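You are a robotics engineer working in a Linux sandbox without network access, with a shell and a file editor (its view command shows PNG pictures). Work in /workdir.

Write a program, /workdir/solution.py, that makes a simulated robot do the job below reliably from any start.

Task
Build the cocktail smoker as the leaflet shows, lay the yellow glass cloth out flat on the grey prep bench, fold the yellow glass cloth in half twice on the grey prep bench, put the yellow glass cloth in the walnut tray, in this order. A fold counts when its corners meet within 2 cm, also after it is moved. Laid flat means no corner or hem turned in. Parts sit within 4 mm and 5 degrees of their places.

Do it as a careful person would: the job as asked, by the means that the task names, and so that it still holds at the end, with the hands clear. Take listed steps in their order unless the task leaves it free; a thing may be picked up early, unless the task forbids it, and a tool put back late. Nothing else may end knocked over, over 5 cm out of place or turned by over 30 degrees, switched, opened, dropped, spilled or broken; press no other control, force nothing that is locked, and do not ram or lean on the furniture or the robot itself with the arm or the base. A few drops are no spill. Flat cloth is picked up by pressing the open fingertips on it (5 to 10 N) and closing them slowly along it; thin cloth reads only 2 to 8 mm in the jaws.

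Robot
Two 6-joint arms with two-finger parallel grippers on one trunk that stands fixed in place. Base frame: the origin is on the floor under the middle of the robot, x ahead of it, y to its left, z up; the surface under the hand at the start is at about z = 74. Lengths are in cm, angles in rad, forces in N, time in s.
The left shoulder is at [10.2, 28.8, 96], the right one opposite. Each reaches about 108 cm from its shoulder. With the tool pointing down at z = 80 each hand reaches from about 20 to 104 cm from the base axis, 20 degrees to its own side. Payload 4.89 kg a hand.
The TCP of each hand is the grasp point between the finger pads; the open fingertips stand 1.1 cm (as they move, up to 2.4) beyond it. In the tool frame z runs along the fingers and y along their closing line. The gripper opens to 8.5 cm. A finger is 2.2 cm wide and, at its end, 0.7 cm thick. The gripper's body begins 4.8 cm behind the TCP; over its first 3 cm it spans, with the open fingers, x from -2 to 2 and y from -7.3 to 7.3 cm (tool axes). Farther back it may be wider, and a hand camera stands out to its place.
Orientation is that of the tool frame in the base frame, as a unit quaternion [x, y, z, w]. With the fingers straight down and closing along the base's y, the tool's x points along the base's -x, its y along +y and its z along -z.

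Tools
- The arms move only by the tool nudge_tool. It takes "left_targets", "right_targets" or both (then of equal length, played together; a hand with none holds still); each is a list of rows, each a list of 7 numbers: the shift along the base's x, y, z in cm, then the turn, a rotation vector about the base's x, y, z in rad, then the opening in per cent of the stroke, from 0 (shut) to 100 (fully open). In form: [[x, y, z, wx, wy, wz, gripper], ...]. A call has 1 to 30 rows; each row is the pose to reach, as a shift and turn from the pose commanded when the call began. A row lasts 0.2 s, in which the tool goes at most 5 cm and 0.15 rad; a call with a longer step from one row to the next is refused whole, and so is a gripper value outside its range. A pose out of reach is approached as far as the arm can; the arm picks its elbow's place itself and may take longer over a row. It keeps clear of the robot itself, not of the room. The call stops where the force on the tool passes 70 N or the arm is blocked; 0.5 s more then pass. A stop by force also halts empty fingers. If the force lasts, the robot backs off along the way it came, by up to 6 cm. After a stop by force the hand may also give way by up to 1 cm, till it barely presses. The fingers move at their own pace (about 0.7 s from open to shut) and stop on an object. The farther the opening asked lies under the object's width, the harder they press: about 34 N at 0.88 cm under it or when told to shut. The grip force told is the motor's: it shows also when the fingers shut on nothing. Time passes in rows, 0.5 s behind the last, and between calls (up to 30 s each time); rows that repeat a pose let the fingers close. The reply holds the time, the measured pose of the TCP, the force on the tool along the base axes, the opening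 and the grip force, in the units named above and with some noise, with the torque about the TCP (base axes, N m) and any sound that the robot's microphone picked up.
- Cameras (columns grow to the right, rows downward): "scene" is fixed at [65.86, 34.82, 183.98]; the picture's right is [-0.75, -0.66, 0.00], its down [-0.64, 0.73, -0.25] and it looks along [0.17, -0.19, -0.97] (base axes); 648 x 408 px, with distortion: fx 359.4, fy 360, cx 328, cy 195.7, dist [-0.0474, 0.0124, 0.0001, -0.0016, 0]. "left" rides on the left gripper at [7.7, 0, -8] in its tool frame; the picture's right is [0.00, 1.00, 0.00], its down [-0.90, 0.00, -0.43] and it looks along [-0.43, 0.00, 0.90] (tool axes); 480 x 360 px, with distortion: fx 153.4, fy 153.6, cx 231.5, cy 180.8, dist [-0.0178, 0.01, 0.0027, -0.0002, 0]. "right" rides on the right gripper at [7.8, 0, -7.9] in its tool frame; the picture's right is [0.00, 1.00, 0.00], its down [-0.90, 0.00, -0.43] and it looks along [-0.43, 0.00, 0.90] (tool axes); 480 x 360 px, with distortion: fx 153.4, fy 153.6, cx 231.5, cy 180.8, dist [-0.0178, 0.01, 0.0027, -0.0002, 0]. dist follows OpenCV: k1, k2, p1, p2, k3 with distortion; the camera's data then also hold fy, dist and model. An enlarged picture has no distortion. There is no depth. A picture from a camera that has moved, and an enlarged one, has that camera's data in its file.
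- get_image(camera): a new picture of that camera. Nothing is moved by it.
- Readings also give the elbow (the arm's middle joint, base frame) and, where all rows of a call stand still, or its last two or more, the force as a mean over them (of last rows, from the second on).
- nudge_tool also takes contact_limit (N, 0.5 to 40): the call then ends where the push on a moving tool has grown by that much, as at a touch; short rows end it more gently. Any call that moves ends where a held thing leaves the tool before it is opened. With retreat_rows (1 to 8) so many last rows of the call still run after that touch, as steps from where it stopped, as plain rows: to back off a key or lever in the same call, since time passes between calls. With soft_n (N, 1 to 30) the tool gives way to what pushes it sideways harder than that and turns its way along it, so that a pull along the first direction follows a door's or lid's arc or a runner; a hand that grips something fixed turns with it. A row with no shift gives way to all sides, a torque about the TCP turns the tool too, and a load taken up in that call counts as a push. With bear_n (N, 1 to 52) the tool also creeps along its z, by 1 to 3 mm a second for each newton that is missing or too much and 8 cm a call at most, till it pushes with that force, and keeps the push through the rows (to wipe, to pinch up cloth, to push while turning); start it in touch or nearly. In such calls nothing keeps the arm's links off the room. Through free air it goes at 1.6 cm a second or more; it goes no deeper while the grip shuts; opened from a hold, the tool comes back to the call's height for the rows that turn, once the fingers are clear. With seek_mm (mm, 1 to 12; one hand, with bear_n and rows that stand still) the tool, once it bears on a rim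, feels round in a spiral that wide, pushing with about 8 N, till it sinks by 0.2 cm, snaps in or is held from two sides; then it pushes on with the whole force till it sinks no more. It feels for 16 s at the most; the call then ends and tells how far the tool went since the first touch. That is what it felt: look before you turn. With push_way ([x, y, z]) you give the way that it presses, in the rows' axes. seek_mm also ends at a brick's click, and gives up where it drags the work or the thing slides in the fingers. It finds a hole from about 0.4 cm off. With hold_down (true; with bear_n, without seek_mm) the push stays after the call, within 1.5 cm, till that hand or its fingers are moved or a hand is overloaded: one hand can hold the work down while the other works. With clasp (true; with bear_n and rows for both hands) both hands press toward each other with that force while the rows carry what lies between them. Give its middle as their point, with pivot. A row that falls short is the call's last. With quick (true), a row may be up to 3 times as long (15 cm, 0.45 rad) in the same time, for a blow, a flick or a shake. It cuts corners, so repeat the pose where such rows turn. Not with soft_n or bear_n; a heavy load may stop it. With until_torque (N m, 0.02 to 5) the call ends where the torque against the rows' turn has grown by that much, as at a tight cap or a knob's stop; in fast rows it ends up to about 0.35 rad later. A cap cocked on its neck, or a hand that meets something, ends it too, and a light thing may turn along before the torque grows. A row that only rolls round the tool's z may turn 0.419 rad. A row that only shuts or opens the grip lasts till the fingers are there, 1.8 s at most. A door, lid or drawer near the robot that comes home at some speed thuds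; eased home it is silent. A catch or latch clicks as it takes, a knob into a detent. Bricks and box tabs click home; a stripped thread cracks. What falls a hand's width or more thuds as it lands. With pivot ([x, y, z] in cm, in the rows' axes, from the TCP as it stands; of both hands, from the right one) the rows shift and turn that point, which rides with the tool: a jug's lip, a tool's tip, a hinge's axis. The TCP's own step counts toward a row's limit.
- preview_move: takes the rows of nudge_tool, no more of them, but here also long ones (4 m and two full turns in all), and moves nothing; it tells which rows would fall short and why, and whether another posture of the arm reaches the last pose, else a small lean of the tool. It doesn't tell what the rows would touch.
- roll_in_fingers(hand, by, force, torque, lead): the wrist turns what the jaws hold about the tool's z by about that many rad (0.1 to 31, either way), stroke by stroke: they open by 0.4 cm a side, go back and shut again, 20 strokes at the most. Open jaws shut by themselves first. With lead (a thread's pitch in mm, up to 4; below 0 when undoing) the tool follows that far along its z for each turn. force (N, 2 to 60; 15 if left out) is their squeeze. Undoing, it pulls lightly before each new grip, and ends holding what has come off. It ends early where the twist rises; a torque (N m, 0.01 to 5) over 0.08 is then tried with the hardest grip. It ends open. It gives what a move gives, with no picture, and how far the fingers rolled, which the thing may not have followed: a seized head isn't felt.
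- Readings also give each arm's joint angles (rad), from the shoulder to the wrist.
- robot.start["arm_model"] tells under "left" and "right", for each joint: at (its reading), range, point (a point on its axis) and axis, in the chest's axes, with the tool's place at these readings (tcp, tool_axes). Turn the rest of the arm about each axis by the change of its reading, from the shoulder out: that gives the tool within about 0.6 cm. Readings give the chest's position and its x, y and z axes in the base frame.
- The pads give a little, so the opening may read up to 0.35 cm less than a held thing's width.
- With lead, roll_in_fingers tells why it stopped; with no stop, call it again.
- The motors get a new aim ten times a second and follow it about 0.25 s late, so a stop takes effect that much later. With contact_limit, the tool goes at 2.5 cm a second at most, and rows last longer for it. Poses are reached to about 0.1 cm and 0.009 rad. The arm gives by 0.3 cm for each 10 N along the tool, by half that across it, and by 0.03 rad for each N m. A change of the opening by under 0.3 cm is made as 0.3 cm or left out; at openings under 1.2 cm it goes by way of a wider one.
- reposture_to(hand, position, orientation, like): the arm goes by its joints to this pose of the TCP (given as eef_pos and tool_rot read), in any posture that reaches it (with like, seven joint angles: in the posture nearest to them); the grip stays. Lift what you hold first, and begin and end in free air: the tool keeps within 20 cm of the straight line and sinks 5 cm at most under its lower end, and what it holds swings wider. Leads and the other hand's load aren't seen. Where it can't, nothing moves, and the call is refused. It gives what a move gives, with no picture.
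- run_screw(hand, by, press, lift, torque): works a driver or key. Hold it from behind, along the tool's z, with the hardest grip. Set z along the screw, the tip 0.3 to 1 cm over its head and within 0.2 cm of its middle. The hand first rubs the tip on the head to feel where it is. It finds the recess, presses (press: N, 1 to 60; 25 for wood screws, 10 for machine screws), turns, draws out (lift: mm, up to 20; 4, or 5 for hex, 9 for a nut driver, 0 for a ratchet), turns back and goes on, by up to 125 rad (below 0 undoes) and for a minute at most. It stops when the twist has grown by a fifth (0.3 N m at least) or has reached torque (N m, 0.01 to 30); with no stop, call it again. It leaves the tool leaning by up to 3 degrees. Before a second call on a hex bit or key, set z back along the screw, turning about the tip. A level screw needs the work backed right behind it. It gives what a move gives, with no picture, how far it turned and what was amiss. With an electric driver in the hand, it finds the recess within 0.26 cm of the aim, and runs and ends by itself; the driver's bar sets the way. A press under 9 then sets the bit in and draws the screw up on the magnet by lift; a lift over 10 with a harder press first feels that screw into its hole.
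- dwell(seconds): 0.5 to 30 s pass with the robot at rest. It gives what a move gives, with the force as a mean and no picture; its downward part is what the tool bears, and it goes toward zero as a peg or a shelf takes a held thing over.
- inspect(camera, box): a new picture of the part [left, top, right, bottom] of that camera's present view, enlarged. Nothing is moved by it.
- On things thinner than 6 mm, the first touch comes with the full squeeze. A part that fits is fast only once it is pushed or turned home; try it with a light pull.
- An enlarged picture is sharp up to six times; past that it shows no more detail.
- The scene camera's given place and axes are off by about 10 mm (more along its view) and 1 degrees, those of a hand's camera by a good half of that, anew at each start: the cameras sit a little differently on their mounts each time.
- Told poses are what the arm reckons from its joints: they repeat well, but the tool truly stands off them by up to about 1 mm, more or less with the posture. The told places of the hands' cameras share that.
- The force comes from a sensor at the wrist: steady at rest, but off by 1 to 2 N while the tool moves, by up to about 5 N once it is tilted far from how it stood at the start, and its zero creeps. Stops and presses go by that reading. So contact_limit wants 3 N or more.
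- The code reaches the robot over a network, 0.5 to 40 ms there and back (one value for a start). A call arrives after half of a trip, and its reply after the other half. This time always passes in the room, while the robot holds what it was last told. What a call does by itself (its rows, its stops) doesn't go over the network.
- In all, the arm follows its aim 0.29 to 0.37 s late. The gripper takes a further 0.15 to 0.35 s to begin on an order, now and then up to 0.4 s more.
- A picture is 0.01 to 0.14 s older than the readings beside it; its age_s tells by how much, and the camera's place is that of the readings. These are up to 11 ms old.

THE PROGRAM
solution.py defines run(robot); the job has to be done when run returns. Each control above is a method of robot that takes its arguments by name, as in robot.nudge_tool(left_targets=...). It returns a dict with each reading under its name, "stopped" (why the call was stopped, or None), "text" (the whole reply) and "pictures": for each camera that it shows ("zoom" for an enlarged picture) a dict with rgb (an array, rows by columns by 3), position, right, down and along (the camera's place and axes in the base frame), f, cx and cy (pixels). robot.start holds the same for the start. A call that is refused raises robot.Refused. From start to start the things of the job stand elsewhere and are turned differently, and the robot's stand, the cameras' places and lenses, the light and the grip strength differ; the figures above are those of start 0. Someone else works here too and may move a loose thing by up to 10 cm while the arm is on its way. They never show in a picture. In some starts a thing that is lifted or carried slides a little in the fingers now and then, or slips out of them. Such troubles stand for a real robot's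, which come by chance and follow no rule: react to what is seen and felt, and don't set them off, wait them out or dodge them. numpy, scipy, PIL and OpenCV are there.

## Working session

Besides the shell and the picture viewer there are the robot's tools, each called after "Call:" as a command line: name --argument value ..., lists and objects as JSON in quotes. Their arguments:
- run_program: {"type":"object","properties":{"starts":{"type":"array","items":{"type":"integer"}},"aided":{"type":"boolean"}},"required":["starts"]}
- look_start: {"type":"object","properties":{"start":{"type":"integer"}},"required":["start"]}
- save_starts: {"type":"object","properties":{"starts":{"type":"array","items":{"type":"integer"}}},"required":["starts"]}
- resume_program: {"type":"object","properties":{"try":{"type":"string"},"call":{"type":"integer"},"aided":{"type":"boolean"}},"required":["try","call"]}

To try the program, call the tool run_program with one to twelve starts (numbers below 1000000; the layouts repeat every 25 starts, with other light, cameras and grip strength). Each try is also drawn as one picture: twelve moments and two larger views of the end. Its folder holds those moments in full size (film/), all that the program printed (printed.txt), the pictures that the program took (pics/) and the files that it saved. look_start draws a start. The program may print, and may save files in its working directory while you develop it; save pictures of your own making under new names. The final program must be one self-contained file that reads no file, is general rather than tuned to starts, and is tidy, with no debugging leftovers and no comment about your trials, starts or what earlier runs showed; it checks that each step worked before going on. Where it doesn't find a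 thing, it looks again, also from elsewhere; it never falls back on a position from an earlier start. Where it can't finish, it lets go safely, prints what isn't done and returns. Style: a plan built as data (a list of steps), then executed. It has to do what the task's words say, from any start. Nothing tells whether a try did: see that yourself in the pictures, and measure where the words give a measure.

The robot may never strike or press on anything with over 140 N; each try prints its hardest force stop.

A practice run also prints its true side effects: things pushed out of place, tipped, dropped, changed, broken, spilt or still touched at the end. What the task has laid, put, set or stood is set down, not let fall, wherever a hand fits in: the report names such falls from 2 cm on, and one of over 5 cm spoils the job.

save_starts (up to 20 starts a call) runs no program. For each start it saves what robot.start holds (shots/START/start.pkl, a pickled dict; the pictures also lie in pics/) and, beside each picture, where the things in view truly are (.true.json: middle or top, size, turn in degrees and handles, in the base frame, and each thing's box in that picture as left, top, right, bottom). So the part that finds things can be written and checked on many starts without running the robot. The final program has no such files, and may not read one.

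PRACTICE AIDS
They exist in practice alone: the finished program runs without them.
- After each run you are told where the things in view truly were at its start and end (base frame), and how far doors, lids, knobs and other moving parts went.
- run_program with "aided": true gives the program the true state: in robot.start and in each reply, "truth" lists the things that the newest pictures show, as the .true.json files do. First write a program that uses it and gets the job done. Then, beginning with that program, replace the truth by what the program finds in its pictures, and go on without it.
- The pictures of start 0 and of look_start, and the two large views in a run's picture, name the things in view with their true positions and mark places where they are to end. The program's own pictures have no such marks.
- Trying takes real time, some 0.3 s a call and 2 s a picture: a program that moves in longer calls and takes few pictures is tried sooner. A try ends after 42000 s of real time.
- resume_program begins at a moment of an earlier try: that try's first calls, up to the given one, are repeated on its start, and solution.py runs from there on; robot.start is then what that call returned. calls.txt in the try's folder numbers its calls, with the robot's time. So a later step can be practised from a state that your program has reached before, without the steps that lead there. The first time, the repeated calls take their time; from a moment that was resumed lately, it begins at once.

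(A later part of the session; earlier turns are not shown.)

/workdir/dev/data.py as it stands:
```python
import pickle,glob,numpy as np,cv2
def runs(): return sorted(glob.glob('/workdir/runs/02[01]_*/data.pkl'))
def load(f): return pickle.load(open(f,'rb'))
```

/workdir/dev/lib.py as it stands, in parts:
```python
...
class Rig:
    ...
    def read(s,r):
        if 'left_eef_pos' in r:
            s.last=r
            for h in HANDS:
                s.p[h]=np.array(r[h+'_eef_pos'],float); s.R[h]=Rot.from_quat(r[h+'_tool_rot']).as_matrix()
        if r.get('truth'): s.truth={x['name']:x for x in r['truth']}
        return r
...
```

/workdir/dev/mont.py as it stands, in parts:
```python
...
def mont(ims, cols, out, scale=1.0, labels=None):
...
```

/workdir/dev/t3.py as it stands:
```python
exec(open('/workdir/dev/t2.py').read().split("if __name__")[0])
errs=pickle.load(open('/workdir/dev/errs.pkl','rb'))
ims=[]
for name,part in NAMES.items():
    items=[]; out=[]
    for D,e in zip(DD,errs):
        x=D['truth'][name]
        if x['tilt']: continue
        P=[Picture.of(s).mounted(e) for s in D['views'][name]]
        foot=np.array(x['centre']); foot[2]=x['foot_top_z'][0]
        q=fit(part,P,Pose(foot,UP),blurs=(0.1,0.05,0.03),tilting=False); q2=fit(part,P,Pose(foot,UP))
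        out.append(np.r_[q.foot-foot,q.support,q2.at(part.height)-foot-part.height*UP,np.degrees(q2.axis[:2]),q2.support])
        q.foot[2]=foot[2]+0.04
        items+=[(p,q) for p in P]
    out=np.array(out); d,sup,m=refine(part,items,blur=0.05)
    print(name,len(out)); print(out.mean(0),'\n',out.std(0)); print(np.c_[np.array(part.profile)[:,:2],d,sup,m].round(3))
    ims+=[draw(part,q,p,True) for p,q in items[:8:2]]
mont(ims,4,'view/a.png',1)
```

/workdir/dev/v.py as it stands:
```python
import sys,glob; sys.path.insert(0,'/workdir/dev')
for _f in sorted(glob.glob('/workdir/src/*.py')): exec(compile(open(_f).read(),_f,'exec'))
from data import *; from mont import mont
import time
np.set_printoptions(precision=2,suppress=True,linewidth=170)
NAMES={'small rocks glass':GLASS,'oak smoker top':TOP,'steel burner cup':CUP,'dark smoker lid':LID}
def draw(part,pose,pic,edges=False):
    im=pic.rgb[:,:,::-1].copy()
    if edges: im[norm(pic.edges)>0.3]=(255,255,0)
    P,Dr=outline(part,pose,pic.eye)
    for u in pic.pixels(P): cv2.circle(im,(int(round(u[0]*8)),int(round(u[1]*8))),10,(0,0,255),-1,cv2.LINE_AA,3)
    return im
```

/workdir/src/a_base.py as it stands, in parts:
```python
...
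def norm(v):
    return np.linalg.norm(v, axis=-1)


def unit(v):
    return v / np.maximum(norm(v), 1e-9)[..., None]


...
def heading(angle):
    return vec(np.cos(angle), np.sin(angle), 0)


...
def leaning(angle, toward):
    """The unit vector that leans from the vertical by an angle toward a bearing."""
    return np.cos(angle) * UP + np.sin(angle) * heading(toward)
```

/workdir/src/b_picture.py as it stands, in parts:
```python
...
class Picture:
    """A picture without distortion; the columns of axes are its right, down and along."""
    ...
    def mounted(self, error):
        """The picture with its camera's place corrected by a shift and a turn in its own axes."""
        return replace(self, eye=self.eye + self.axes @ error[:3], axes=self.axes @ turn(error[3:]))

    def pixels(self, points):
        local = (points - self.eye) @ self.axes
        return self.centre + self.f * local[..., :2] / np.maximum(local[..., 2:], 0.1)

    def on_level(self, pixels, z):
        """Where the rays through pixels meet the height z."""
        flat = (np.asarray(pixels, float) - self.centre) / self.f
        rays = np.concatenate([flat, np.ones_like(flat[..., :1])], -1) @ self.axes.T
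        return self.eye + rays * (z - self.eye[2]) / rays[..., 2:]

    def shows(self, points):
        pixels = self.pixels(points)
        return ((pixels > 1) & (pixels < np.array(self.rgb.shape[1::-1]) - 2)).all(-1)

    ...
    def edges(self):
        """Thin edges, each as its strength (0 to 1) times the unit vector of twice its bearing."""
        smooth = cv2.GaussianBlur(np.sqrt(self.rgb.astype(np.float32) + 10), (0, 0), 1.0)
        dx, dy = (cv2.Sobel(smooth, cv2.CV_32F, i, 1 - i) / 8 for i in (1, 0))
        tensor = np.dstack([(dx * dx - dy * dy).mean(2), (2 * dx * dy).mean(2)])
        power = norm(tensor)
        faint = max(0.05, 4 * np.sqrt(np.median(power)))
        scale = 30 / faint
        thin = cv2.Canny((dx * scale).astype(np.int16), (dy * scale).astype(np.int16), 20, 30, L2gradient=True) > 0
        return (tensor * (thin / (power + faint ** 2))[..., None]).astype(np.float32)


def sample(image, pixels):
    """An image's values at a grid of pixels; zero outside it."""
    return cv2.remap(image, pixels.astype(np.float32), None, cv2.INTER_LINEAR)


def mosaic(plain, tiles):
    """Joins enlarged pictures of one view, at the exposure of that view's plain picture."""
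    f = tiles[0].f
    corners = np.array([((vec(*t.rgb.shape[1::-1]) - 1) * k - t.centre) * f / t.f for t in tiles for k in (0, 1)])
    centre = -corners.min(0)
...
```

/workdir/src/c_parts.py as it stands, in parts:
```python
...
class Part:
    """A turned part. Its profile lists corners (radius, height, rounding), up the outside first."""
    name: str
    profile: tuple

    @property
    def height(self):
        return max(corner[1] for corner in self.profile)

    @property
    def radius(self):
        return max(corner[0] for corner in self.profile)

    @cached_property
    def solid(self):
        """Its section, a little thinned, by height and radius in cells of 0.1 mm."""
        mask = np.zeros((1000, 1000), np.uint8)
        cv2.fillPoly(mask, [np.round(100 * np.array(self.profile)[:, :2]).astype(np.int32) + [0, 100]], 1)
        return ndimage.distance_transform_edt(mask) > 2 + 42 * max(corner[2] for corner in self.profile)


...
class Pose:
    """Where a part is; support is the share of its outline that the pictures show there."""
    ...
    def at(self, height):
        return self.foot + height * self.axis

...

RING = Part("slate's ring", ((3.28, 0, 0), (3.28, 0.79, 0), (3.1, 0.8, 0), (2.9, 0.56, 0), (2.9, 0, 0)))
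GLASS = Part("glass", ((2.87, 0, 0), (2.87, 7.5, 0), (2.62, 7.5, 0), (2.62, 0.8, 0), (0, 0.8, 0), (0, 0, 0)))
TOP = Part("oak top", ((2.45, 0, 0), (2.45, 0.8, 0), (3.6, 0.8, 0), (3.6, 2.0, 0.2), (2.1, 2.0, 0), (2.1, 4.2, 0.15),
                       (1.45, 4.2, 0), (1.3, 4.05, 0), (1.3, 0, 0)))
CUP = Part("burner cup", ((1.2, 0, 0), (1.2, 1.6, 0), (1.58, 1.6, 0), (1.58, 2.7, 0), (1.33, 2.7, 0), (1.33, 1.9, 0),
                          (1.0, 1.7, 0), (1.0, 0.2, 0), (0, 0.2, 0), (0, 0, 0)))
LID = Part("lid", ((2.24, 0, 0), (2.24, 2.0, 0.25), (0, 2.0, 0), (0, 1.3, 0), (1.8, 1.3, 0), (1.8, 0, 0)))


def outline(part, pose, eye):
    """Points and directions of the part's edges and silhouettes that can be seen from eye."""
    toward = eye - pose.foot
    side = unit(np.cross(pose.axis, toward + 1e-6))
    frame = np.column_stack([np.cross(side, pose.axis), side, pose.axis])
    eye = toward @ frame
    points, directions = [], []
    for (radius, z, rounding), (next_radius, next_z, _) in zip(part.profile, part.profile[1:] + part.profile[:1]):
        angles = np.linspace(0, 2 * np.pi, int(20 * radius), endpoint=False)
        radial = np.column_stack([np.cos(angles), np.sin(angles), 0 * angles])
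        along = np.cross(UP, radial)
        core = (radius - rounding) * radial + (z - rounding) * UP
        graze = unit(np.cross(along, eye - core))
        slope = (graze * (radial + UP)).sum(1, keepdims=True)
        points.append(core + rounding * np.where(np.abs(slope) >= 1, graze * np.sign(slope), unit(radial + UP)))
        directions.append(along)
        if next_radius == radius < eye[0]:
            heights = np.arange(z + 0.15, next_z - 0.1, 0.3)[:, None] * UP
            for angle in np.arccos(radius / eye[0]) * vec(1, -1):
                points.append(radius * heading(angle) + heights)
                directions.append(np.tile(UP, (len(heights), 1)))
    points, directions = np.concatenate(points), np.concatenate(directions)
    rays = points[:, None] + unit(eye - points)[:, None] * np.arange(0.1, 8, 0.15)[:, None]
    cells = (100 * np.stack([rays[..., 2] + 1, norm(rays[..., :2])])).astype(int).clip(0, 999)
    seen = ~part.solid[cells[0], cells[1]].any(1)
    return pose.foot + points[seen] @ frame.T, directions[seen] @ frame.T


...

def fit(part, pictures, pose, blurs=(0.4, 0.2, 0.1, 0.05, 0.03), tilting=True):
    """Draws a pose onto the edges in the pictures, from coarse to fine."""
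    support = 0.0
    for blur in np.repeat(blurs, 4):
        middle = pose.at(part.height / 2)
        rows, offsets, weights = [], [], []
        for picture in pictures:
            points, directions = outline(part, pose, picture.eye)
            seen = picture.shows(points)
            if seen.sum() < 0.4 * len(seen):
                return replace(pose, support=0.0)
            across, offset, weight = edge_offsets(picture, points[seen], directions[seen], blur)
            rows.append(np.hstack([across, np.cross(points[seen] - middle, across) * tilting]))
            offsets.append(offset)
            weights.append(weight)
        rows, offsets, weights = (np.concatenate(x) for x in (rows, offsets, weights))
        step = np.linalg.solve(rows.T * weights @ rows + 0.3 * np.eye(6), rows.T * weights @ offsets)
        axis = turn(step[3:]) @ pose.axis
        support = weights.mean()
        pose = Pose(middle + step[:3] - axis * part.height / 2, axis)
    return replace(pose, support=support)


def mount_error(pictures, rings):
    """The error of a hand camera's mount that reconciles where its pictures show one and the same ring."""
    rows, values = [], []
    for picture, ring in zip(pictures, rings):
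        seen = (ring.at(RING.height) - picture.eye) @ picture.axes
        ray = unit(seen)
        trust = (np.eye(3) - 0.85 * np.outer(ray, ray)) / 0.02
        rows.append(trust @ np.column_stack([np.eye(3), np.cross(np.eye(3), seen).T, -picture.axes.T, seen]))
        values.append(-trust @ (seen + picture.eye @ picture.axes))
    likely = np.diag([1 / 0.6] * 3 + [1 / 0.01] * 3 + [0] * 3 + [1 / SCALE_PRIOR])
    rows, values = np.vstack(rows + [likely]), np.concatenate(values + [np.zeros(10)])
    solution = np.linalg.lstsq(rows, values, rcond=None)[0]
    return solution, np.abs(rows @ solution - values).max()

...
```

View /workdir/view/a.png

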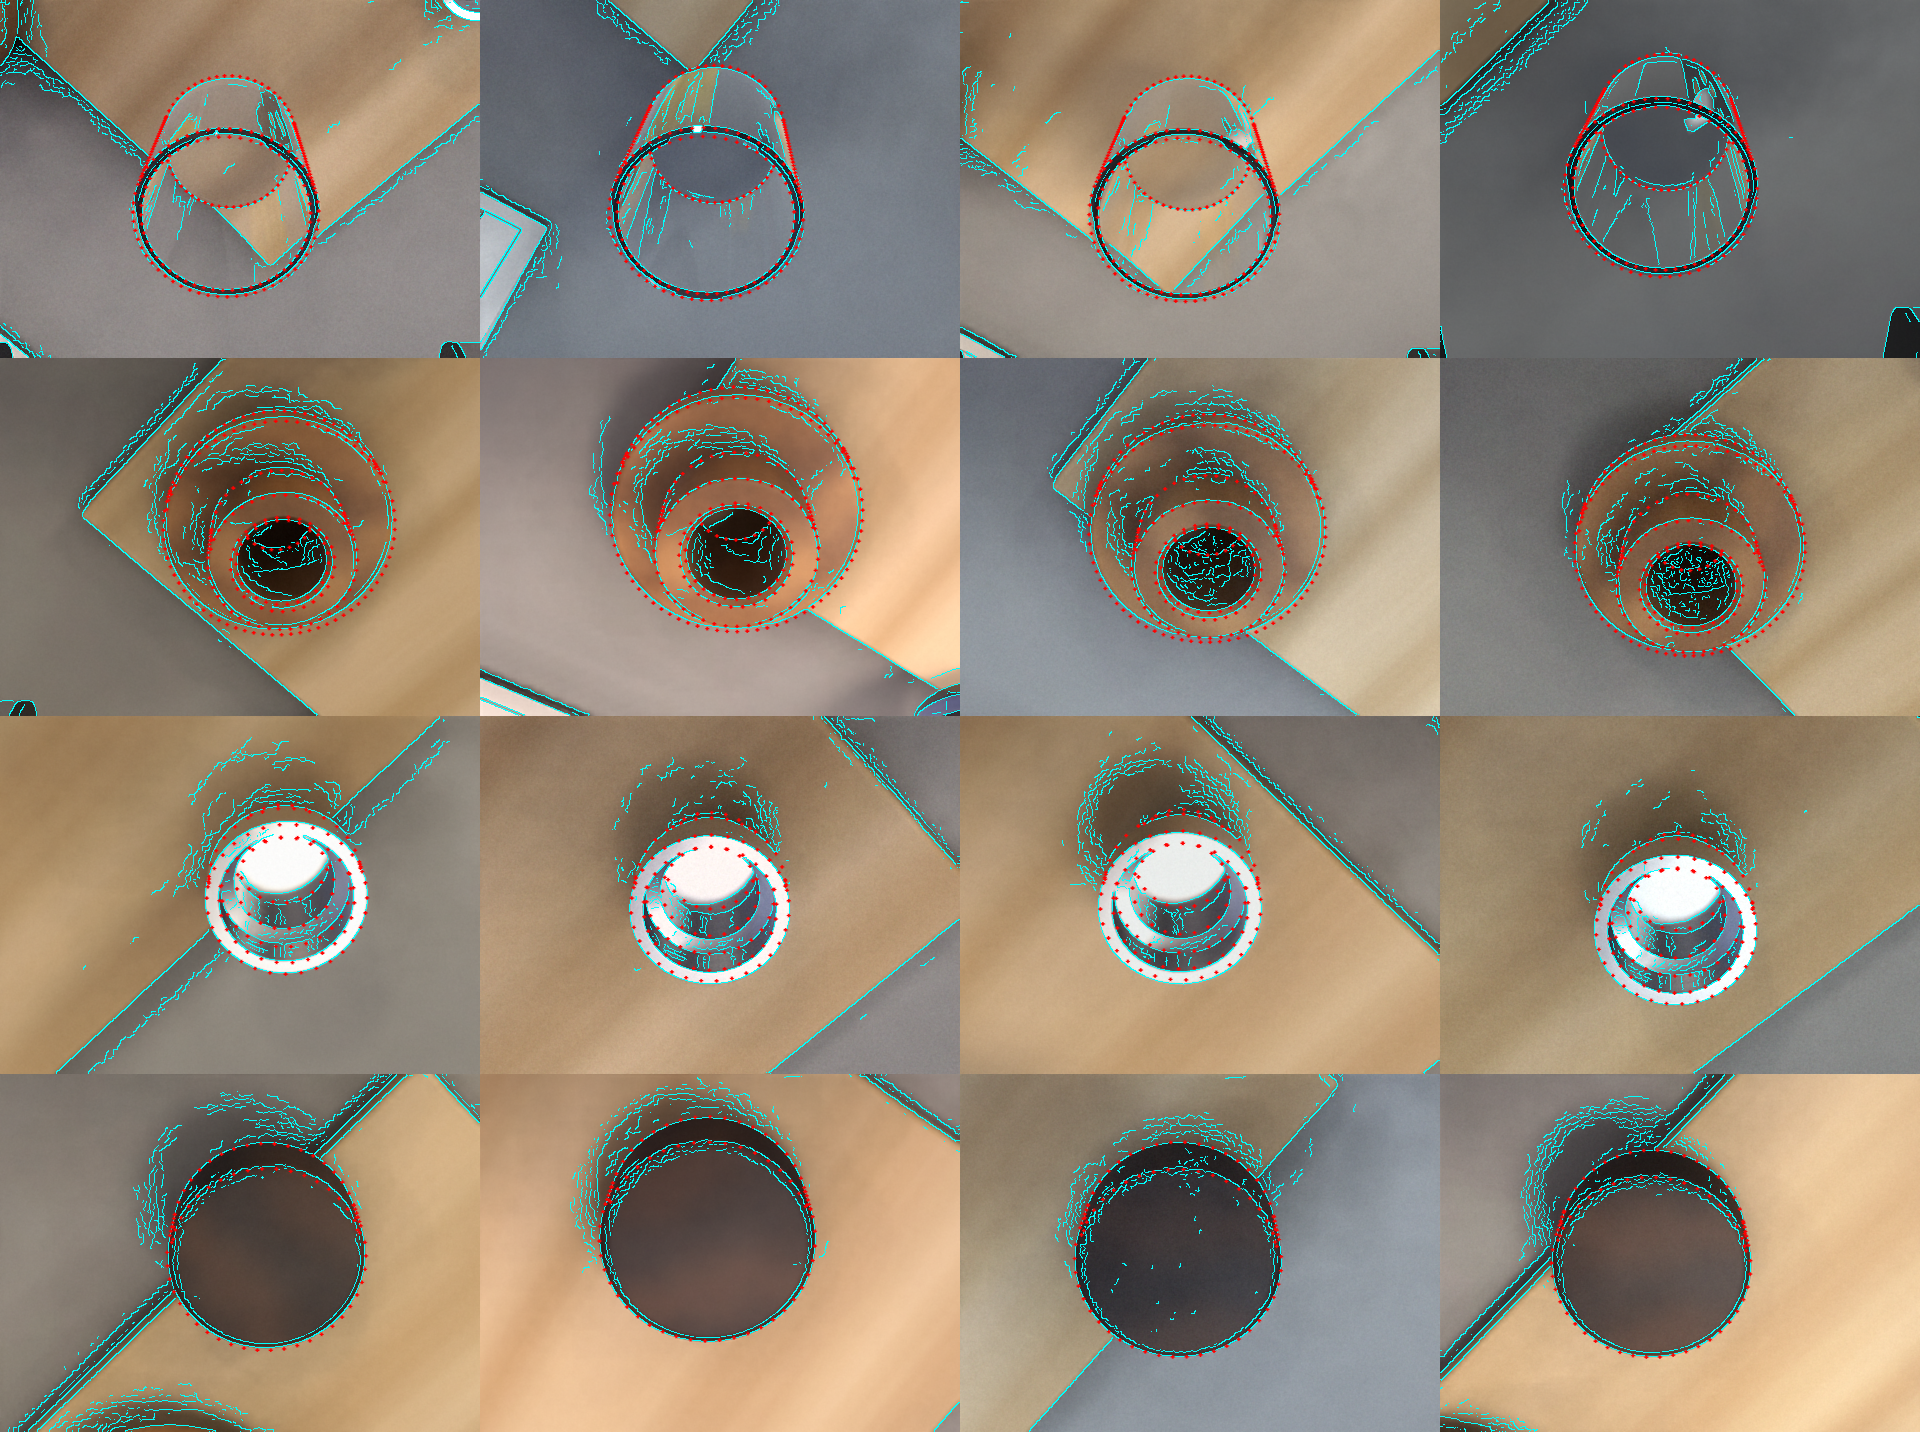

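```bash
cd /workdir; python3 - <<'E'
s=open('src/b_picture.py').read()
a=s.index('        tensor = np.dstack'); b=s.index('def sample')
s=s[:a]+'''        tensor = np.dstack([(dx * dx - dy * dy).mean(2), (2 * dx * dy).mean(2)])
        soft = np.hypot(*(cv2.GaussianBlur(d, (0, 0), 3.5) for d in (dx, dy)))
        crisp = np.sqrt(norm(tensor)) - np.sqrt((soft ** 2).mean(2))
        faint = max(0.04, 4 * np.sqrt(np.median(norm(tensor))))
        dx, dy = ((d * 30 / faint).astype(np.int16) for d in (dx, dy))
        strength = (cv2.Canny(dx, dy, 20, 30, L2gradient=True) > 0) * (crisp / faint - 0.4).clip(0, 1)
        return (unit(tensor) * strength[..., None]).astype(np.float32)

    @cached_property
    def tints(self):
        """Lightness, red over green and green over blue, as logarithms against the grey of the bench."""
        log = np.log(cv2.GaussianBlur(self.rgb.astype(np.float32), (0, 0), 0.8) + 4)
        tints = np.dstack([log.mean(2), log[..., 0] - log[..., 1], log[..., 1] - log[..., 2]])
        return tints - np.median(tints[::4, ::4], axis=(0, 1))


'''+s[b:]
open('src/b_picture.py','w').write(s)
s=open('src/c_parts.py').read()
s=s.replace('GLASS = Part("glass", ((2.87, 0, 0), (2.87, 7.5, 0), (2.62, 7.5, 0), (2.62, 0.8, 0), (0, 0.8, 0), (0, 0, 0)))','GLASS = Part("glass", ((2.81, 0, 0), (2.85, 7.46, 0), (2.61, 7.48, 0), (2.58, 0.9, 0), (0, 0.9, 0), (0, 0, 0)))')
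s=s.replace('(3.6, 2.0, 0.2), (2.1, 2.0, 0)','(3.6, 1.85, 0.2), (2.1, 1.9, 0)').replace('(1.45, 4.2, 0), (1.3, 4.05, 0), (1.3, 0, 0)','(1.42, 4.2, 0), (1.28, 4.02, 0), (1.28, 0, 0)')
s=s.replace('(1.58, 1.6, 0), (1.58, 2.7, 0)','(1.6, 1.6, 0), (1.6, 2.7, 0)').replace('(1.0, 1.7, 0), (1.0, 0.2, 0)','(1.03, 1.7, 0), (1.03, 0.2, 0)').replace('(2.24, 2.0, 0.25)','(2.24, 2.0, 0.3)')
s=s.replace('''        if next_radius == radius < eye[0]:''','''        if abs(next_radius - radius) < 0.1 and radius < eye[0]:''')
open('src/c_parts.py','w').write(s)
E
python3 dev/t2.py | tail -24 | head -7; python3 dev/t3.py
```

```text
[-0.03  0.09  0.19  0.06  0.   -0.16  0.02  0.01  0.04  0.03  1.12  0.94] 
 [0.31 0.35 0.56 0.28 0.36 0.18 0.06 0.06 0.06 0.19 0.57 0.02]
[[ 3.28  0.   -0.01 -0.02  0.84 15.28]
 [ 3.28  0.8   0.   -0.02  0.99 65.  ]
 [ 3.1   0.8  -0.    0.01  0.96 61.  ]
 [ 2.9   0.56 -0.    0.    0.99 58.  ]
 [ 2.9   0.    0.01 -0.01  0.97 45.3 ]]
small rocks glass 12
[-0.   -0.01  0.01  0.82 -0.02 -0.01  0.02 -0.41 -0.04  0.84] 
 [0.07 0.1  0.07 0.03 0.07 0.1  0.07 0.07 0.11 0.03]
[[ 2.81  0.   -0.02  0.08  0.81 22.42]
 [ 2.85  7.46  0.   -0.06  0.89 57.  ]
 [ 2.61  7.48 -0.   -0.01  0.9  52.  ]
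 [ 2.58  0.9  -0.02  0.1   0.54 22.92]
 [ 0.    0.9   0.    0.    0.    0.  ]
 [ 0.    0.    0.    0.    0.    0.  ]]
oak smoker top 12
[ 0.01 -0.01 -0.02  0.79  0.01 -0.01 -0.02  0.2   0.04  0.79] 
 [0.06 0.07 0.07 0.04 0.06 0.07 0.07 0.15 0.13 0.04]
[[ 2.45  0.    0.    0.    0.    0.  ]
 [ 2.45  0.8   0.    0.    0.    0.  ]
 [ 3.6   0.8  -0.    0.04  0.79 32.  ]
 [ 3.6   1.85  0.   -0.09  0.9  72.  ]
 [ 2.1   1.9   0.01 -0.02  0.57 21.  ]
 [ 2.1   4.2   0.01 -0.02  0.86 42.  ]
 [ 1.42  4.2  -0.01  0.02  0.7  28.  ]
 [ 1.28  4.02 -0.01 -0.01  0.96 25.  ]
 [ 1.28  0.   -0.01 -0.    0.45  9.42]]
steel burner cup 13
[ 0.01 -0.    0.06  0.81 -0.01  0.01  0.05 -1.43  0.55  0.8 ] 
 [0.06 0.07 0.09 0.02 0.07 0.06 0.08 2.88 1.54 0.1 ]
[[ 1.2   0.   -0.01  0.01  0.8   5.62]
 [ 1.2   1.6   0.    0.    0.    0.  ]
 [ 1.6   1.6  -0.02 -0.06  0.73 15.  ]
 [ 1.6   2.7  -0.    0.01  0.98 32.  ]
 [ 1.33  2.7   0.    0.01  0.83 26.  ]
 [ 1.33  1.9   0.01 -0.04  0.85 14.38]
 [ 1.03  1.7   0.01 -0.    0.8  19.46]
 [ 1.03  0.2   0.02  0.01  0.5   9.  ]
 [ 0.    0.2   0.    0.    0.    0.  ]
 [ 0.    0.    0.    0.    0.    0.  ]]
dark smoker lid 11
[ 0.01 -0.    0.03  0.82 -0.02 -0.01  0.03 -1.31 -0.49  0.87] 
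 [0.06 0.06 0.07 0.03 0.06 0.06 0.07 0.34 0.32 0.04]
[[ 2.24  0.    0.    0.03  0.95 23.  ]
 [ 2.24  2.    0.01 -0.04  0.82 44.  ]
 [ 0.    2.    0.    0.    0.    0.  ]
 [ 0.    1.3   0.    0.    0.    0.  ]
 [ 1.8   1.3   0.    0.    0.    0.  ]
 [ 1.8   0.    0.    0.    0.    0.  ]]
```

```bash
cd /workdir; sed -i 's/(2.81, 0, 0), (2.85, 7.46, 0)/(2.8, 0.08, 0), (2.85, 7.42, 0)/; s/(2.58, 0.9, 0), (0, 0.9, 0)/(2.56, 1.0, 0), (0, 1.0, 0)/; s/(3.6, 1.85, 0.2), (2.1, 1.9, 0)/(3.6, 1.8, 0.2), (2.1, 1.82, 0)/; s/(2.24, 2.0, 0.3), (0, 2.0, 0)/(2.25, 1.96, 0.3), (0, 2.0, 0)/; s/(1.6, 1.6, 0), (1.6, 2.7, 0)/(1.6, 1.58, 0), (1.6, 2.7, 0)/' src/c_parts.py
cat > dev/t4.py <<'E'
exec(open('/workdir/dev/v.py').read())
errs=pickle.load(open('/workdir/dev/errs.pkl','rb'))
ims=[]; O=[]
for f,e in zip(runs(),errs):
    D=load(f); line=f.split('/')[-2][-3:]; o=[]
    for k in (0,1):
        p=mosaic(Picture.of(D['views'][f'plain{k}'][0]),[Picture.of(s) for s in D['views'][f'over{k}']]).mounted(e); o.append(p)
        T=D['truth']
        for n,r in (('oak smoker top',1.8),('dark smoker lid',1.2),('serving slate',3.15),('serving slate',1),('smoker board',1),('yellow glass cloth',3)):
            if k: break
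            c=np.array(T[n]['centre']); c[2]=T[n]['foot_top_z'][1] if 'foot_top_z' in T[n] else 76
            P=c+r*np.array([heading(a) for a in np.arange(0,6.28,0.3)])
            line+=' '+str(np.median(sample(p.tints,p.pixels(P)[None])[0],0))
        u=p.pixels(np.array(T['steel burner cup']['centre'])).astype(int)
        ims.append(p.rgb[u[1]-50:u[1]+50,u[0]-50:u[0]+50,::-1])
    print(line); O.append((o,D['truth'],{n:[Picture.of(s).mounted(e) for s in D['views'][n]] for n in NAMES}))
pickle.dump([([p.__dict__ for p in o],T,{n:[p.__dict__ for p in v] for n,v in C.items()}) for o,T,C in O],open('/workdir/dev/over.pkl','wb'))
mont(ims,11,'view/a.png',1.4)
E
python3 dev/t4.py; ls -la dev/over.pkl
```

```text
102 [-0.08  0.28  0.33] [-0.6   0.15  0.05] [-0.22  0.18  0.57] [-0.51 -0.01 -0.05] [0.3  0.13 0.23] [-0.28  0.18  0.81]
103 [-0.06  0.29  0.37] [-0.5   0.15  0.05] [-0.22  0.2   0.6 ] [-0.62 -0.   -0.06] [0.32 0.1  0.23] [-0.12  0.15  0.75]
104 [0.05 0.17 0.15] [-0.65  0.17  0.07] [-0.07  0.19  0.6 ] [-0.55 -0.01 -0.06] [0.37 0.11 0.23] [-0.15  0.15  0.75]
112 [-0.04  0.28  0.33] [-0.47  0.13  0.03] [-0.18  0.2   0.58] [-0.56 -0.02 -0.06] [0.35 0.14 0.23] [-0.12  0.15  0.74]
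105 [0.01 0.14 0.11] [-0.46  0.14  0.05] [ 0.27 -0.    0.34] [-0.29 -0.   -0.04] [0.34 0.11 0.21] [-0.11  0.15  0.79]
106 [-0.1   0.3   0.34] [-0.65  0.14  0.05] [-0.12  0.19  0.56] [-0.55 -0.02 -0.05] [0.35 0.12 0.23] [-0.2   0.15  0.75]
107 [-0.11  0.29  0.35] [-0.48  0.14  0.04] [-0.08  0.12  0.43] [-0.39 -0.01 -0.04] [0.34 0.12 0.22] [-0.15  0.16  0.81]
109 [-0.09  0.28  0.33] [-0.68  0.16  0.06] [-0.31  0.04  0.4 ] [-0.27 -0.01 -0.04] [0.36 0.1  0.21] [-0.03  0.15  0.78]
110 [-0.06  0.27  0.32] [-0.47  0.12  0.04] [0.03 0.14 0.48] [-0.41 -0.01 -0.04] [0.29 0.12 0.21] [-0.11  0.15  0.79]
116 [-0.08  0.26  0.28] [-0.47  0.12  0.03] [0.12 0.03 0.29] [-0.35 -0.01 -0.05] [0.22 0.11 0.2 ] [-0.04  0.15  0.78]
117 [-0.07  0.3   0.37] [-0.64  0.14  0.05] [-0.05  0.19  0.6 ] [-0.47 -0.01 -0.04] [0.38 0.13 0.24] [-0.08  0.15  0.74]
118 [-0.03  0.28  0.34] [-0.49  0.14  0.05] [0.04 0.14 0.54] [-0.35 -0.01 -0.04] [0.34 0.1  0.22] [-0.14  0.15  0.77]
120 [-0.02  0.26  0.32] [-0.68  0.14  0.05] [0.01 0.19 0.59] [-0.43 -0.02 -0.05] [0.41 0.14 0.23] [-0.1   0.16  0.75]
122 [-0.06  0.28  0.34] [-0.65  0.15  0.04] [-0.11  0.19  0.58] [-0.54 -0.02 -0.06] [0.34 0.13 0.22] [-0.16  0.15  0.76]
123 [-0.06  0.29  0.34] [-0.72  0.2   0.06] [-0.12  0.2   0.59] [-0.52 -0.01 -0.05] [0.34 0.13 0.22] [-0.21  0.16  0.77]
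124 [-0.06  0.28  0.34] [-0.48  0.13  0.05] [0.14 0.07 0.41] [-0.31 -0.01 -0.04] [0.34 0.06 0.21] [-0.14  0.16  0.78]
-rw-r--r-- 1 agent agent 353153086 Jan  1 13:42 dev/over.pkl
```

View /workdir/view/a.png

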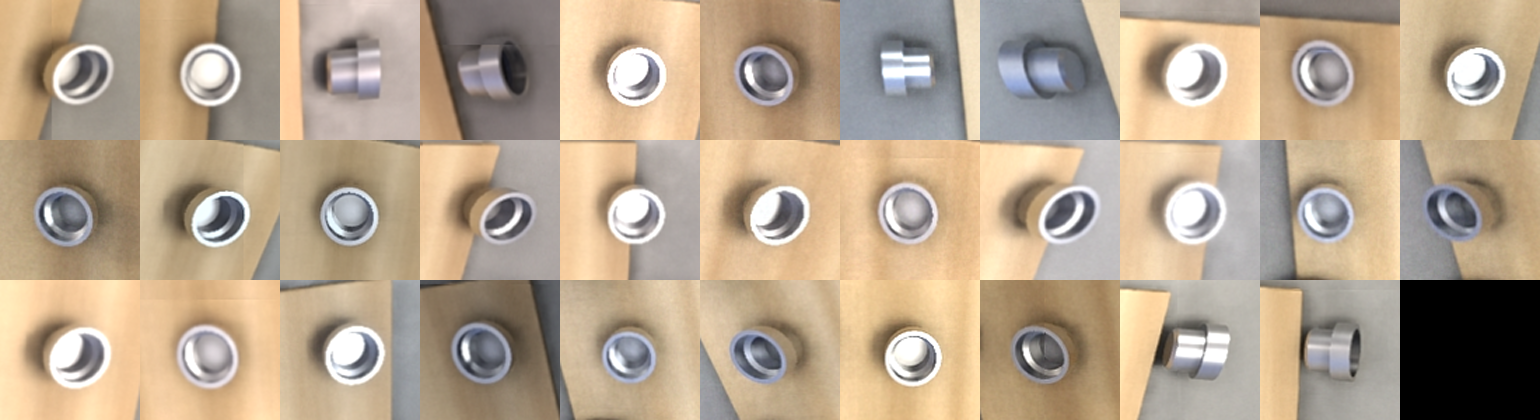

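```bash
cd /workdir; python3 - <<'E'
s=open('src/c_parts.py').read()
s=s.replace('''    """A turned part. Its profile lists corners (radius, height, rounding), up the outside first."""
    name: str
    profile: tuple
''','''    """A turned part. Its profile lists corners (radius, height, rounding), up the outside first.
    From above it shows as a ring or disc (inner radius, outer radius, height) of pixels that have its looks."""
    name: str
    profile: tuple
    spot: tuple
    looks: Callable
''')
a=s.index('RING = Part'); b=s.index('def outline')
s=s[:a]+'''def golden(light, red, yellow):
    return yellow > 0.25


def dark_line(light, red, yellow):
    return (ndimage.grey_closing(light, 9) - light > 0.25) & (yellow < 0.2)


def oaken(light, red, yellow):
    return (red > 0.2) & (yellow > 0.15) & (yellow < 0.6)


def glinting(light, red, yellow):
    contrast = ndimage.maximum_filter(light, 9) - ndimage.minimum_filter(light, 9)
    return (contrast / 0.4).clip(0, 1) * (yellow < 0.06) * (red < 0.06)


def dark_brown(light, red, yellow):
    return (light < -0.3) & (red > 0.06) & (yellow < 0.18)


RING = Part("slate's ring", ((3.28, 0, 0), (3.28, 0.79, 0), (3.1, 0.8, 0), (2.9, 0.56, 0), (2.9, 0, 0)),
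            (2.8, 3.4, 2.1), golden)
GLASS = Part("glass", ((2.8, 0.08, 0), (2.85, 7.42, 0), (2.61, 7.48, 0), (2.56, 1.0, 0), (0, 1.0, 0), (0, 0, 0)),
             (2.4, 3.0, 8.0), dark_line)
TOP = Part("oak top", ((2.45, 0, 0), (2.45, 0.8, 0), (3.6, 0.8, 0), (3.6, 1.8, 0.2), (2.1, 1.82, 0),
                       (2.1, 4.2, 0.15), (1.42, 4.2, 0), (1.28, 4.02, 0), (1.28, 0, 0)),
           (0, 3.6, 2.7), oaken)
CUP = Part("burner cup", ((1.2, 0, 0), (1.2, 1.6, 0), (1.6, 1.58, 0), (1.6, 2.7, 0), (1.33, 2.7, 0), (1.33, 1.9, 0),
                          (1.03, 1.7, 0), (1.03, 0.2, 0), (0, 0.2, 0), (0, 0, 0)),
           (0, 1.6, 2.8), glinting)
LID = Part("lid", ((2.24, 0, 0), (2.25, 1.96, 0.3), (0, 2.0, 0), (0, 1.3, 0), (1.8, 1.3, 0), (1.8, 0, 0)),
           (0, 2.3, 1.9), dark_brown)


'''+s[b:]
s=s.replace('blurs=(0.4, 0.2, 0.1, 0.05, 0.03), tilting=True','blurs=FINE, tilting=True').replace('def outline','COARSE, FINE = (0.4, 0.2, 0.12), (0.12, 0.06, 0.03)\n\n\ndef outline')
s=s.replace('''def mount_error''','''def spots(part, picture, count):
    """The places in a picture that look most like the part."""
    inner, outer, height = part.spot
    cell = 0.15
    x, y = np.meshgrid(np.arange(52, 112, cell), np.arange(-10, 90, cell), indexing="ij")
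    grid = np.dstack([x, y, np.full_like(x, BENCH + height)])
    likeness = sample(part.looks(*np.moveaxis(picture.tints, 2, 0)).astype(np.float32), picture.pixels(grid))
    r = norm(np.dstack(np.mgrid[-40:41, -40:41])) * cell
    on, off = (r >= inner) & (r < outer), (r < inner - 0.6) | (r > outer + 0.6) & (r < outer + 1.8)
    response = cv2.filter2D(likeness, -1, on / on.sum() - off / off.sum())
    peaks = (response == ndimage.maximum_filter(response, 25)) & (response > max(0.08, 0.4 * response.max()))
    return grid[peaks][np.argsort(-response[peaks])[:count]]


def attitudes(part):
    """The axes from which a fit starts: upright, leaning on an edge, and lying."""
    lying = np.radians(76) if part is CUP else np.pi / 2
    around = np.arange(8) * np.pi / 4
    return [UP] + [leaning(0.3, a) for a in around[::2]] + [leaning(lying, a) for a in around] * (part in (CUP, GLASS))


def lowest_point(part, pose):
    return min(pose.at(z)[2] - radius * np.sin(pose.tilt) for radius, z, _ in part.profile)


def resting(part, axis, picture, point, height):
    """The part on the bench with that axis, so that the picture shows its axis at that height on point."""
    z = BENCH + 0.45 - lowest_point(part, Pose(-height * axis, axis))
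    return Pose(picture.on_level(picture.pixels(point), z) - height * axis, axis)


def best_fit(part, pictures, guesses):
    """The best pose that the guesses lead to."""
    tilting = part is not RING
    rough = [fit(part, pictures, guess, np.array(COARSE) * min(1, part.radius / 2.5), tilting) for guess in guesses]
    rough.sort(key=lambda pose: -pose.support)
    return max((fit(part, pictures, pose, FINE, tilting) for pose in rough[:4]), key=lambda pose: pose.support)


def search(part, pictures):
    """Likely poses of a part anywhere on the bench, best first."""
    found = []
    for picture in pictures:
        for point in spots(part, picture, 3):
            height = min(part.spot[2] - 0.5, part.height)
            if part is RING:
                guesses = [Pose(point - part.height * UP, UP)]
            else:
                guesses = [resting(part, axis, picture, point, height) for axis in attitudes(part)]
            found.append(best_fit(part, [p for p in pictures if p.shows(point)] if part is not RING else [picture], guesses))
    return sorted(found, key=lambda pose: -pose.support)


def mount_error''')
open('src/c_parts.py','w').write(s)
E
cat > dev/t5.py <<'E'
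exec(open('/workdir/dev/v.py').read())
O=pickle.load(open('/workdir/dev/over.pkl','rb'))
def pic(d): return Picture(**{k:d[k] for k in('rgb','eye','axes','f','centre')})
NAMES['serving slate']=RING
for f,(o,T,C) in zip(runs(),O):
    P=[pic(d) for d in o]; print(f.split('/')[-2][-3:],end=' ')
    for n,part in NAMES.items():
        c=np.array(T[n]['centre']); line=[]
        for p in P:
            S=spots(part,p,5); line.append(''.join('T' if norm((s-c)[:2])<3.5 else '.' for s in S))
        print(part.name[-5:],'%-6s%-6s'%tuple(line),end=' | ')
    print()
E
python3 dev/t5.py
```

```text
102 glass T.... T....  | k top T     T      | r cup T.... T....  | lid T.    T.     |  ring T.    T..    | 
103 glass T.... T....  | k top T     T      | r cup T.... T....  | lid T.    T      |  ring T.    T...   | 
104 glass T     T      | k top T.... T.     | r cup T.... T....  | lid T     T      |  ring T.    T...   | 
112 glass T     T      | k top T     T      | r cup T.... T....  | lid T     T      |  ring T.    T..    | 
105 glass T.    T.     | k top T     T      | r cup T.... T....  | lid T..   T.     |  ring .T.   T..    | 
106 glass T.... T.     | k top T     T      | r cup T.... T....  | lid T     T      |  ring T.    T..    | 
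107 glass T     TT...  | k top T.    T.     | r cup T.... T....  | lid T...  T.     |  ring T.... .T...  | 
109 glass T     T..    | k top T.    T      | r cup T.... T....  | lid T.... T....  |  ring .T... T.     | 
110 glass T..   T...   | k top T     T      | r cup T.... T....  | lid T...  T....  |  ring T..   T..    | 
116 glass T..   T...   | k top T     T      | r cup T.... T....  | lid T.... T...   |  ring .T..  T.     | 
117 glass T.    T...   | k top T.    T      | r cup T.... T....  | lid T.    T.     |  ring T...  T....  | 
118 glass T.... T..    | k top T     T      | r cup T.... T....  | lid T     T      |  ring T.    T....  | 
120 glass T     T      | k top T     T      | r cup T.... T....  | lid T     T      |  ring T.    T..    | 
122 glass T.    T..    | k top T     T      | r cup T.... T....  | lid T     T      |  ring T.    T.     | 
123 glass T     T..    | k top T.    T      | r cup T.... T....  | lid T.    T.     |  ring T..   T...   | 
124 glass T.    T      | k top T.    T      | r cup T.... T....  | lid T.    T      |  ring T.... T..    | 
```

```bash
cd /workdir; cat > dev/t6.py <<'E'
exec(open('/workdir/dev/v.py').read())
O=pickle.load(open('/workdir/dev/over.pkl','rb'))
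def pic(d): return Picture(**{k:d[k] for k in('rgb','eye','axes','f','centre')})
NAMES['serving slate']=RING
for f,(o,T,C) in zip(runs(),O):
    P=[pic(d) for d in o]; print(f.split('/')[-2][-3:],end=' '); t=time.time()
    for n,part in NAMES.items():
        c=np.array(T[n]['centre']); F=search(part,P); q=F[0]
        wrong=max([x.support for x in F if norm((x.at(part.height/2)-c)[:2])>3]+[0])
        s=f"{q.support:.2f}/{wrong:.2f} e{norm((q.at(part.height/2)-c)[:2]):.2f} t{np.degrees(q.tilt):.0f}"
        if part is not RING:
            Cp=[pic(d) for d in C[n]]; m=q.at(part.height/2)
            r=best_fit(part,Cp,[q]+[Pose(m-a*part.height/2,a) for a in attitudes(part)])
            s+=f">{r.support:.2f} e{norm(r.at(part.height/2)-c):.2f} t{np.degrees(r.tilt):.0f}({T[n]['tilt']})"
        print(s,end=' | ')
    print(round(time.time()-t),flush=True)
E
python3 dev/t6.py
```

```text
102 0.76/0.43 e0.13 t13>0.88 e0.21 t14(14) | 0.71/0.00 e0.02 t1>0.74 e0.16 t0(0) | 0.84/0.67 e0.07 t1>0.86 e0.08 t1(0) | 0.91/0.43 e0.07 t2>0.87 e0.09 t1(0) | 0.93/0.60 e0.15 t0 | 16
103 0.85/0.35 e0.12 t19>0.92 e0.16 t19(20) | 0.81/0.00 e0.08 t0>0.86 e0.08 t0(0) | 0.65/0.65 e51.06 t88>0.00 e51.10 t88(76) | 0.96/0.38 e0.10 t1>0.91 e0.14 t1(0) | 0.93/0.62 e0.22 t0 | 18
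104 0.87/0.00 e0.07 t1>0.84 e0.10 t0(0) | 0.78/0.25 e0.01 t17>0.71 e0.08 t17(17) | 0.77/0.34 e0.13 t2>0.82 e0.17 t1(0) | 0.93/0.00 e0.03 t18>0.87 e0.10 t17(18) | 0.95/0.52 e0.17 t0 | 16
112 0.85/0.00 e0.15 t1>0.83 e0.07 t0(0) | 0.79/0.00 e0.13 t0>0.80 e0.05 t0(0) | 0.61/0.61 e29.92 t102>0.00 e29.94 t102(76) | 0.96/0.00 e0.13 t1>0.82 e0.08 t1(0) | 0.93/0.65 e0.16 t0 | 12
105 0.88/0.42 e0.06 t1>0.80 e0.08 t0(0) | 0.77/0.00 e0.08 t19>0.73 e0.10 t19(19) | 0.72/0.30 e0.13 t12>0.77 e0.20 t0(0) | 0.94/0.47 e0.08 t2>0.91 e0.08 t1(0) | 0.95/0.51 e0.15 t0 | 15
106 0.91/0.41 e0.10 t17>0.88 e0.11 t17(17) | 0.79/0.00 e0.07 t0>0.77 e0.10 t0(0) | 0.75/0.36 e0.07 t2>0.83 e0.08 t1(0) | 0.96/0.00 e0.03 t2>0.82 e0.08 t1(0) | 0.94/0.63 e0.13 t0 | 14
107 0.90/0.21 e0.20 t1>0.88 e0.20 t0(0) | 0.84/0.38 e0.16 t0>0.84 e0.17 t0(0) | 0.80/0.41 e0.17 t2>0.87 e0.15 t0(0) | 0.97/0.53 e0.10 t1>0.93 e0.11 t1(0) | 0.95/0.66 e0.12 t0 | 15
109 0.89/0.25 e0.19 t1>0.83 e0.24 t0(0) | 0.81/0.16 e0.25 t15>0.80 e0.29 t15(15) | 0.73/0.36 e0.13 t2>0.84 e0.33 t1(0) | 0.91/0.44 e0.15 t17>0.89 e0.20 t18(18) | 0.95/0.58 e0.21 t0 | 14
110 0.85/0.38 e0.04 t0>0.88 e0.15 t0(0) | 0.77/0.00 e0.05 t0>0.74 e0.04 t0(0) | 0.78/0.33 e0.08 t4>0.80 e0.05 t0(0) | 0.98/0.53 e0.03 t3>0.81 e0.05 t1(0) | 0.97/0.61 e0.12 t0 | 16
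116 0.87/0.40 e0.20 t1>0.81 e0.14 t0(0) | 0.78/0.00 e0.13 t1>0.81 e0.10 t0(0) | 0.74/0.41 e0.04 t2>0.82 e0.08 t1(0) | 0.99/0.67 e0.15 t3>0.85 e0.11 t1(0) | 0.97/0.69 e0.20 t0 | 17
117 0.82/0.58 e0.19 t1>0.80 e0.18 t0(0) | 0.79/0.33 e0.21 t0>0.74 e0.13 t0(0) | 0.69/0.55 e0.09 t5>0.79 e0.18 t1(0) | 0.96/0.55 e0.20 t20>0.84 e0.20 t21(21) | 0.96/0.65 e0.12 t0 | 18
118 0.85/0.69 e0.06 t16>0.90 e0.08 t17(17) | 0.79/0.00 e0.05 t0>0.84 e0.15 t0(0) | 0.78/0.61 e0.14 t2>0.84 e0.23 t1(0) | 0.94/0.00 e0.08 t2>0.88 e0.18 t1(0) | 0.94/0.67 e0.17 t0 | 14
120 0.87/0.00 e0.13 t1>0.83 e0.06 t0(0) | 0.79/0.00 e0.14 t17>0.79 e0.02 t17(17) | 0.75/0.60 e0.08 t2>0.81 e0.08 t1(0) | 0.94/0.00 e0.05 t20>0.87 e0.07 t22(21) | 0.95/0.56 e0.08 t0 | 12
122 0.87/0.38 e0.06 t0>0.89 e0.07 t0(0) | 0.79/0.00 e0.10 t0>0.78 e0.03 t0(0) | 0.71/0.28 e0.17 t7>0.80 e0.10 t0(0) | 0.95/0.00 e0.09 t1>0.85 e0.03 t1(0) | 0.93/0.63 e0.12 t0 | 14
123 0.86/0.35 e0.16 t0>0.87 e0.19 t0(0) | 0.77/0.29 e0.07 t1>0.76 e0.13 t0(0) | 0.73/0.35 e0.03 t1>0.79 e0.18 t0(0) | 0.89/0.54 e0.07 t14>0.80 e0.13 t16(17) | 0.95/0.62 e0.24 t0 | 14
124 0.84/0.43 e0.11 t1>0.87 e0.09 t0(0) | 0.83/0.13 e0.16 t0>0.85 e0.16 t0(0) | 0.47/0.34 e0.28 t85>0.63 e0.15 t74(74) | 0.95/0.28 e0.08 t1>0.89 e0.20 t1(0) | 0.97/0.66 e0.11 t0 | 14
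```

```bash
cd /workdir; cat > dev/t7.py <<'E'
exec(open('/workdir/dev/v.py').read())
O=pickle.load(open('/workdir/dev/over.pkl','rb'))
def pic(d): return Picture(**{k:d[k] for k in('rgb','eye','axes','f','centre')})
ims=[]
for f,(o,T,C) in zip(runs(),O):
    n='steel burner cup'; part=CUP
    if T[n]['tilt']<50: continue
    P=[pic(d) for d in o]; print(f.split('/')[-2][-3:],T[n]['centre'])
    F=search(part,P); c=np.array(T[n]['centre'])
    for q in F: print('  ',q.at(1.35),q.axis,round(q.support,2),round(lowest_point(part,q),2))
    q=min(F,key=lambda q:norm(q.at(1.35)-c)); m=q.at(1.35)
    Cp=[pic(d) for d in C[n]]
    for a in attitudes(part): r=best_fit(part,Cp,[Pose(m-a*part.height/2,a)]); print('     ',a,r.at(1.35),r.axis,round(r.support,2))
    r=best_fit(part,Cp,[q]+[Pose(m-a*part.height/2,a) for a in attitudes(part)])
    ims+=[draw(part,r,p,e) for p in Cp for e in (0,1)]
mont(ims,4,'view/a.png',0.8)
E
python3 dev/t7.py
```

```text
103 [81.0, 44.5, 75.4]
   [110.42  86.23  77.45] [ 0.67 -0.74  0.03] 0.65 75.85
   [80.95 44.49 75.47] [-0.12  0.97  0.2 ] 0.48 73.95
   [108.52  28.21  78.  ] [-0.68 -0.74  0.  ] 0.4 76.4
   [109.35   7.05  75.77] [0.84 0.2  0.51] 0.4 74.05
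   [110.01   3.25  76.09] [-0.71 -0.7   0.03] 0.38 74.5
   [81.61 43.81 75.88] [-0.97  0.04  0.23] 0.32 74.38
      [0. 0. 1.] [80.98 44.66 74.88] [-0.09 -0.15  0.98] 0.16
      [0.3  0.   0.96] [80.94 44.67 74.95] [ 0.11 -0.11  0.99] 0.15
      [0.   0.3  0.96] [81.13 44.41 75.93] [-0.49 -0.02  0.87] 0.17
      [-0.3   0.    0.96] [81.3  44.67 74.97] [-0.43 -0.19  0.88] 0.14
      [-0.   -0.3   0.96] [81.06 44.52 74.53] [ 0.16 -0.19  0.97] 0.14
      [0.97 0.   0.24] [80.61 44.18 76.62] [ 0.95 -0.15  0.28] 0.2
      [0.69 0.69 0.24] [81.77 44.09 74.77] [0.46 0.64 0.62] 0.08
      [0.   0.97 0.24] [80.98 44.51 75.6 ] [-0.14  0.96  0.24] 0.67
      [-0.69  0.69  0.24] [80.98 44.51 75.6 ] [-0.14  0.96  0.24] 0.67
      [-0.97  0.    0.24] [80.89 44.64 75.71] [-0.99 -0.12 -0.02] 0.2
      [-0.69 -0.69  0.24] [81.19 44.68 75.36] [-0.64 -0.76  0.06] 0.1
      [-0.   -0.97  0.24] [80.83 44.63 74.97] [-0.   -0.99 -0.15] 0.22
      [ 0.69 -0.69  0.24] [80.9  44.54 75.91] [ 0.53 -0.63  0.57] 0.11
112 [82.5, 22.5, 75.4]
   [112.41  21.73  76.57] [-0.79 -0.58 -0.21] 0.61 74.72
   [82.34 22.66 75.57] [-0.02 -1.    0.07] 0.47 73.99
   [81.89 24.53 77.85] [-0.05 -0.97  0.25] 0.43 76.34
   [109.79  29.75  74.97] [ 0.51 -0.21  0.83] 0.27 73.18
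   [107.05  73.04  76.46] [-0.56  0.83 -0.01] 0.22 74.85
   [104.84  14.51  76.55] [-0.57 -0.82 -0.  ] 0.22 74.95
      [0. 0. 1.] [82.24 22.56 76.05] [0.09 0.17 0.98] 0.13
      [0.3  0.   0.96] [82.57 22.67 75.54] [0.25 0.16 0.96] 0.13
      [0.   0.3  0.96] [82.23 22.48 76.04] [0.11 0.23 0.97] 0.13
      [-0.3   0.    0.96] [82.11 22.55 75.88] [-0.01  0.14  0.99] 0.15
      [-0.   -0.3   0.96] [82.23 22.36 75.46] [0.   0.26 0.97] 0.16
      [0.97 0.   0.24] [81.85 22.76 76.31] [0.97 0.18 0.16] 0.13
      [0.69 0.69 0.24] [82.6  22.63 74.96] [0.52 0.86 0.  ] 0.11
      [0.   0.97 0.24] [82.03 22.42 75.5 ] [ 0.05  0.95 -0.3 ] 0.31
      [-0.69  0.69  0.24] [82.03 22.42 75.95] [-0.77  0.64  0.02] 0.09
      [-0.97  0.    0.24] [82.34 22.85 76.83] [-0.96  0.25 -0.07] 0.14
      [-0.69 -0.69  0.24] [82.42 22.82 75.44] [-0.19 -0.72  0.67] 0.17
      [-0.   -0.97  0.24] [82.44 22.48 75.49] [-0.03 -0.97  0.24] 0.62
      [ 0.69 -0.69  0.24] [82.44 22.48 75.49] [-0.03 -0.97  0.24] 0.62
124 [81.9, 55.7, 75.5]
   [81.78 55.45 75.77] [0.13 0.99 0.08] 0.47 74.19
   [82.43 55.81 75.91] [-0.98 -0.15  0.11] 0.35 74.35
   [112.94  79.91  76.58] [-0.59  0.8   0.  ] 0.34 74.98
   [111.9   60.31  75.84] [ 0.5  -0.06  0.87] 0.3 74.07
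   [112.49   4.21  76.03] [-0.64 -0.77  0.  ] 0.24 74.43
   [106.06  35.    76.43] [-0.58 -0.82 -0.01] 0.21 74.82
      [0. 0. 1.] [82.17 55.3  75.19] [-0.35  0.19  0.92] 0.16
      [0.3  0.   0.96] [82.03 55.46 75.6 ] [ 0.21 -0.25  0.95] 0.16
      [0.   0.3  0.96] [82.18 55.34 75.28] [-0.4   0.18  0.9 ] 0.16
      [-0.3   0.    0.96] [82.22 55.31 75.28] [-0.44  0.19  0.88] 0.19
      [-0.   -0.3   0.96] [82.27 55.25 75.05] [-0.27  0.2   0.94] 0.17
      [0.97 0.   0.24] [81.4  55.42 76.76] [ 0.88 -0.34  0.33] 0.15
      [0.69 0.69 0.24] [82.61 55.19 74.92] [0.52 0.52 0.68] 0.08
      [0.   0.97 0.24] [81.92 55.71 75.64] [0.03 0.96 0.27] 0.63
      [-0.69  0.69  0.24] [82.18 55.52 75.39] [-0.56  0.44  0.7 ] 0.14
      [-0.97  0.    0.24] [82.33 55.46 75.65] [-1.   -0.02  0.07] 0.15
      [-0.69 -0.69  0.24] [81.69 55.85 75.79] [-0.84 -0.54 -0.08] 0.09
      [-0.   -0.97  0.24] [82.39 55.48 75.01] [-0.01 -0.99  0.11] 0.2
      [ 0.69 -0.69  0.24] [81.74 55.6  75.29] [ 0.87 -0.47  0.18] 0.11
```

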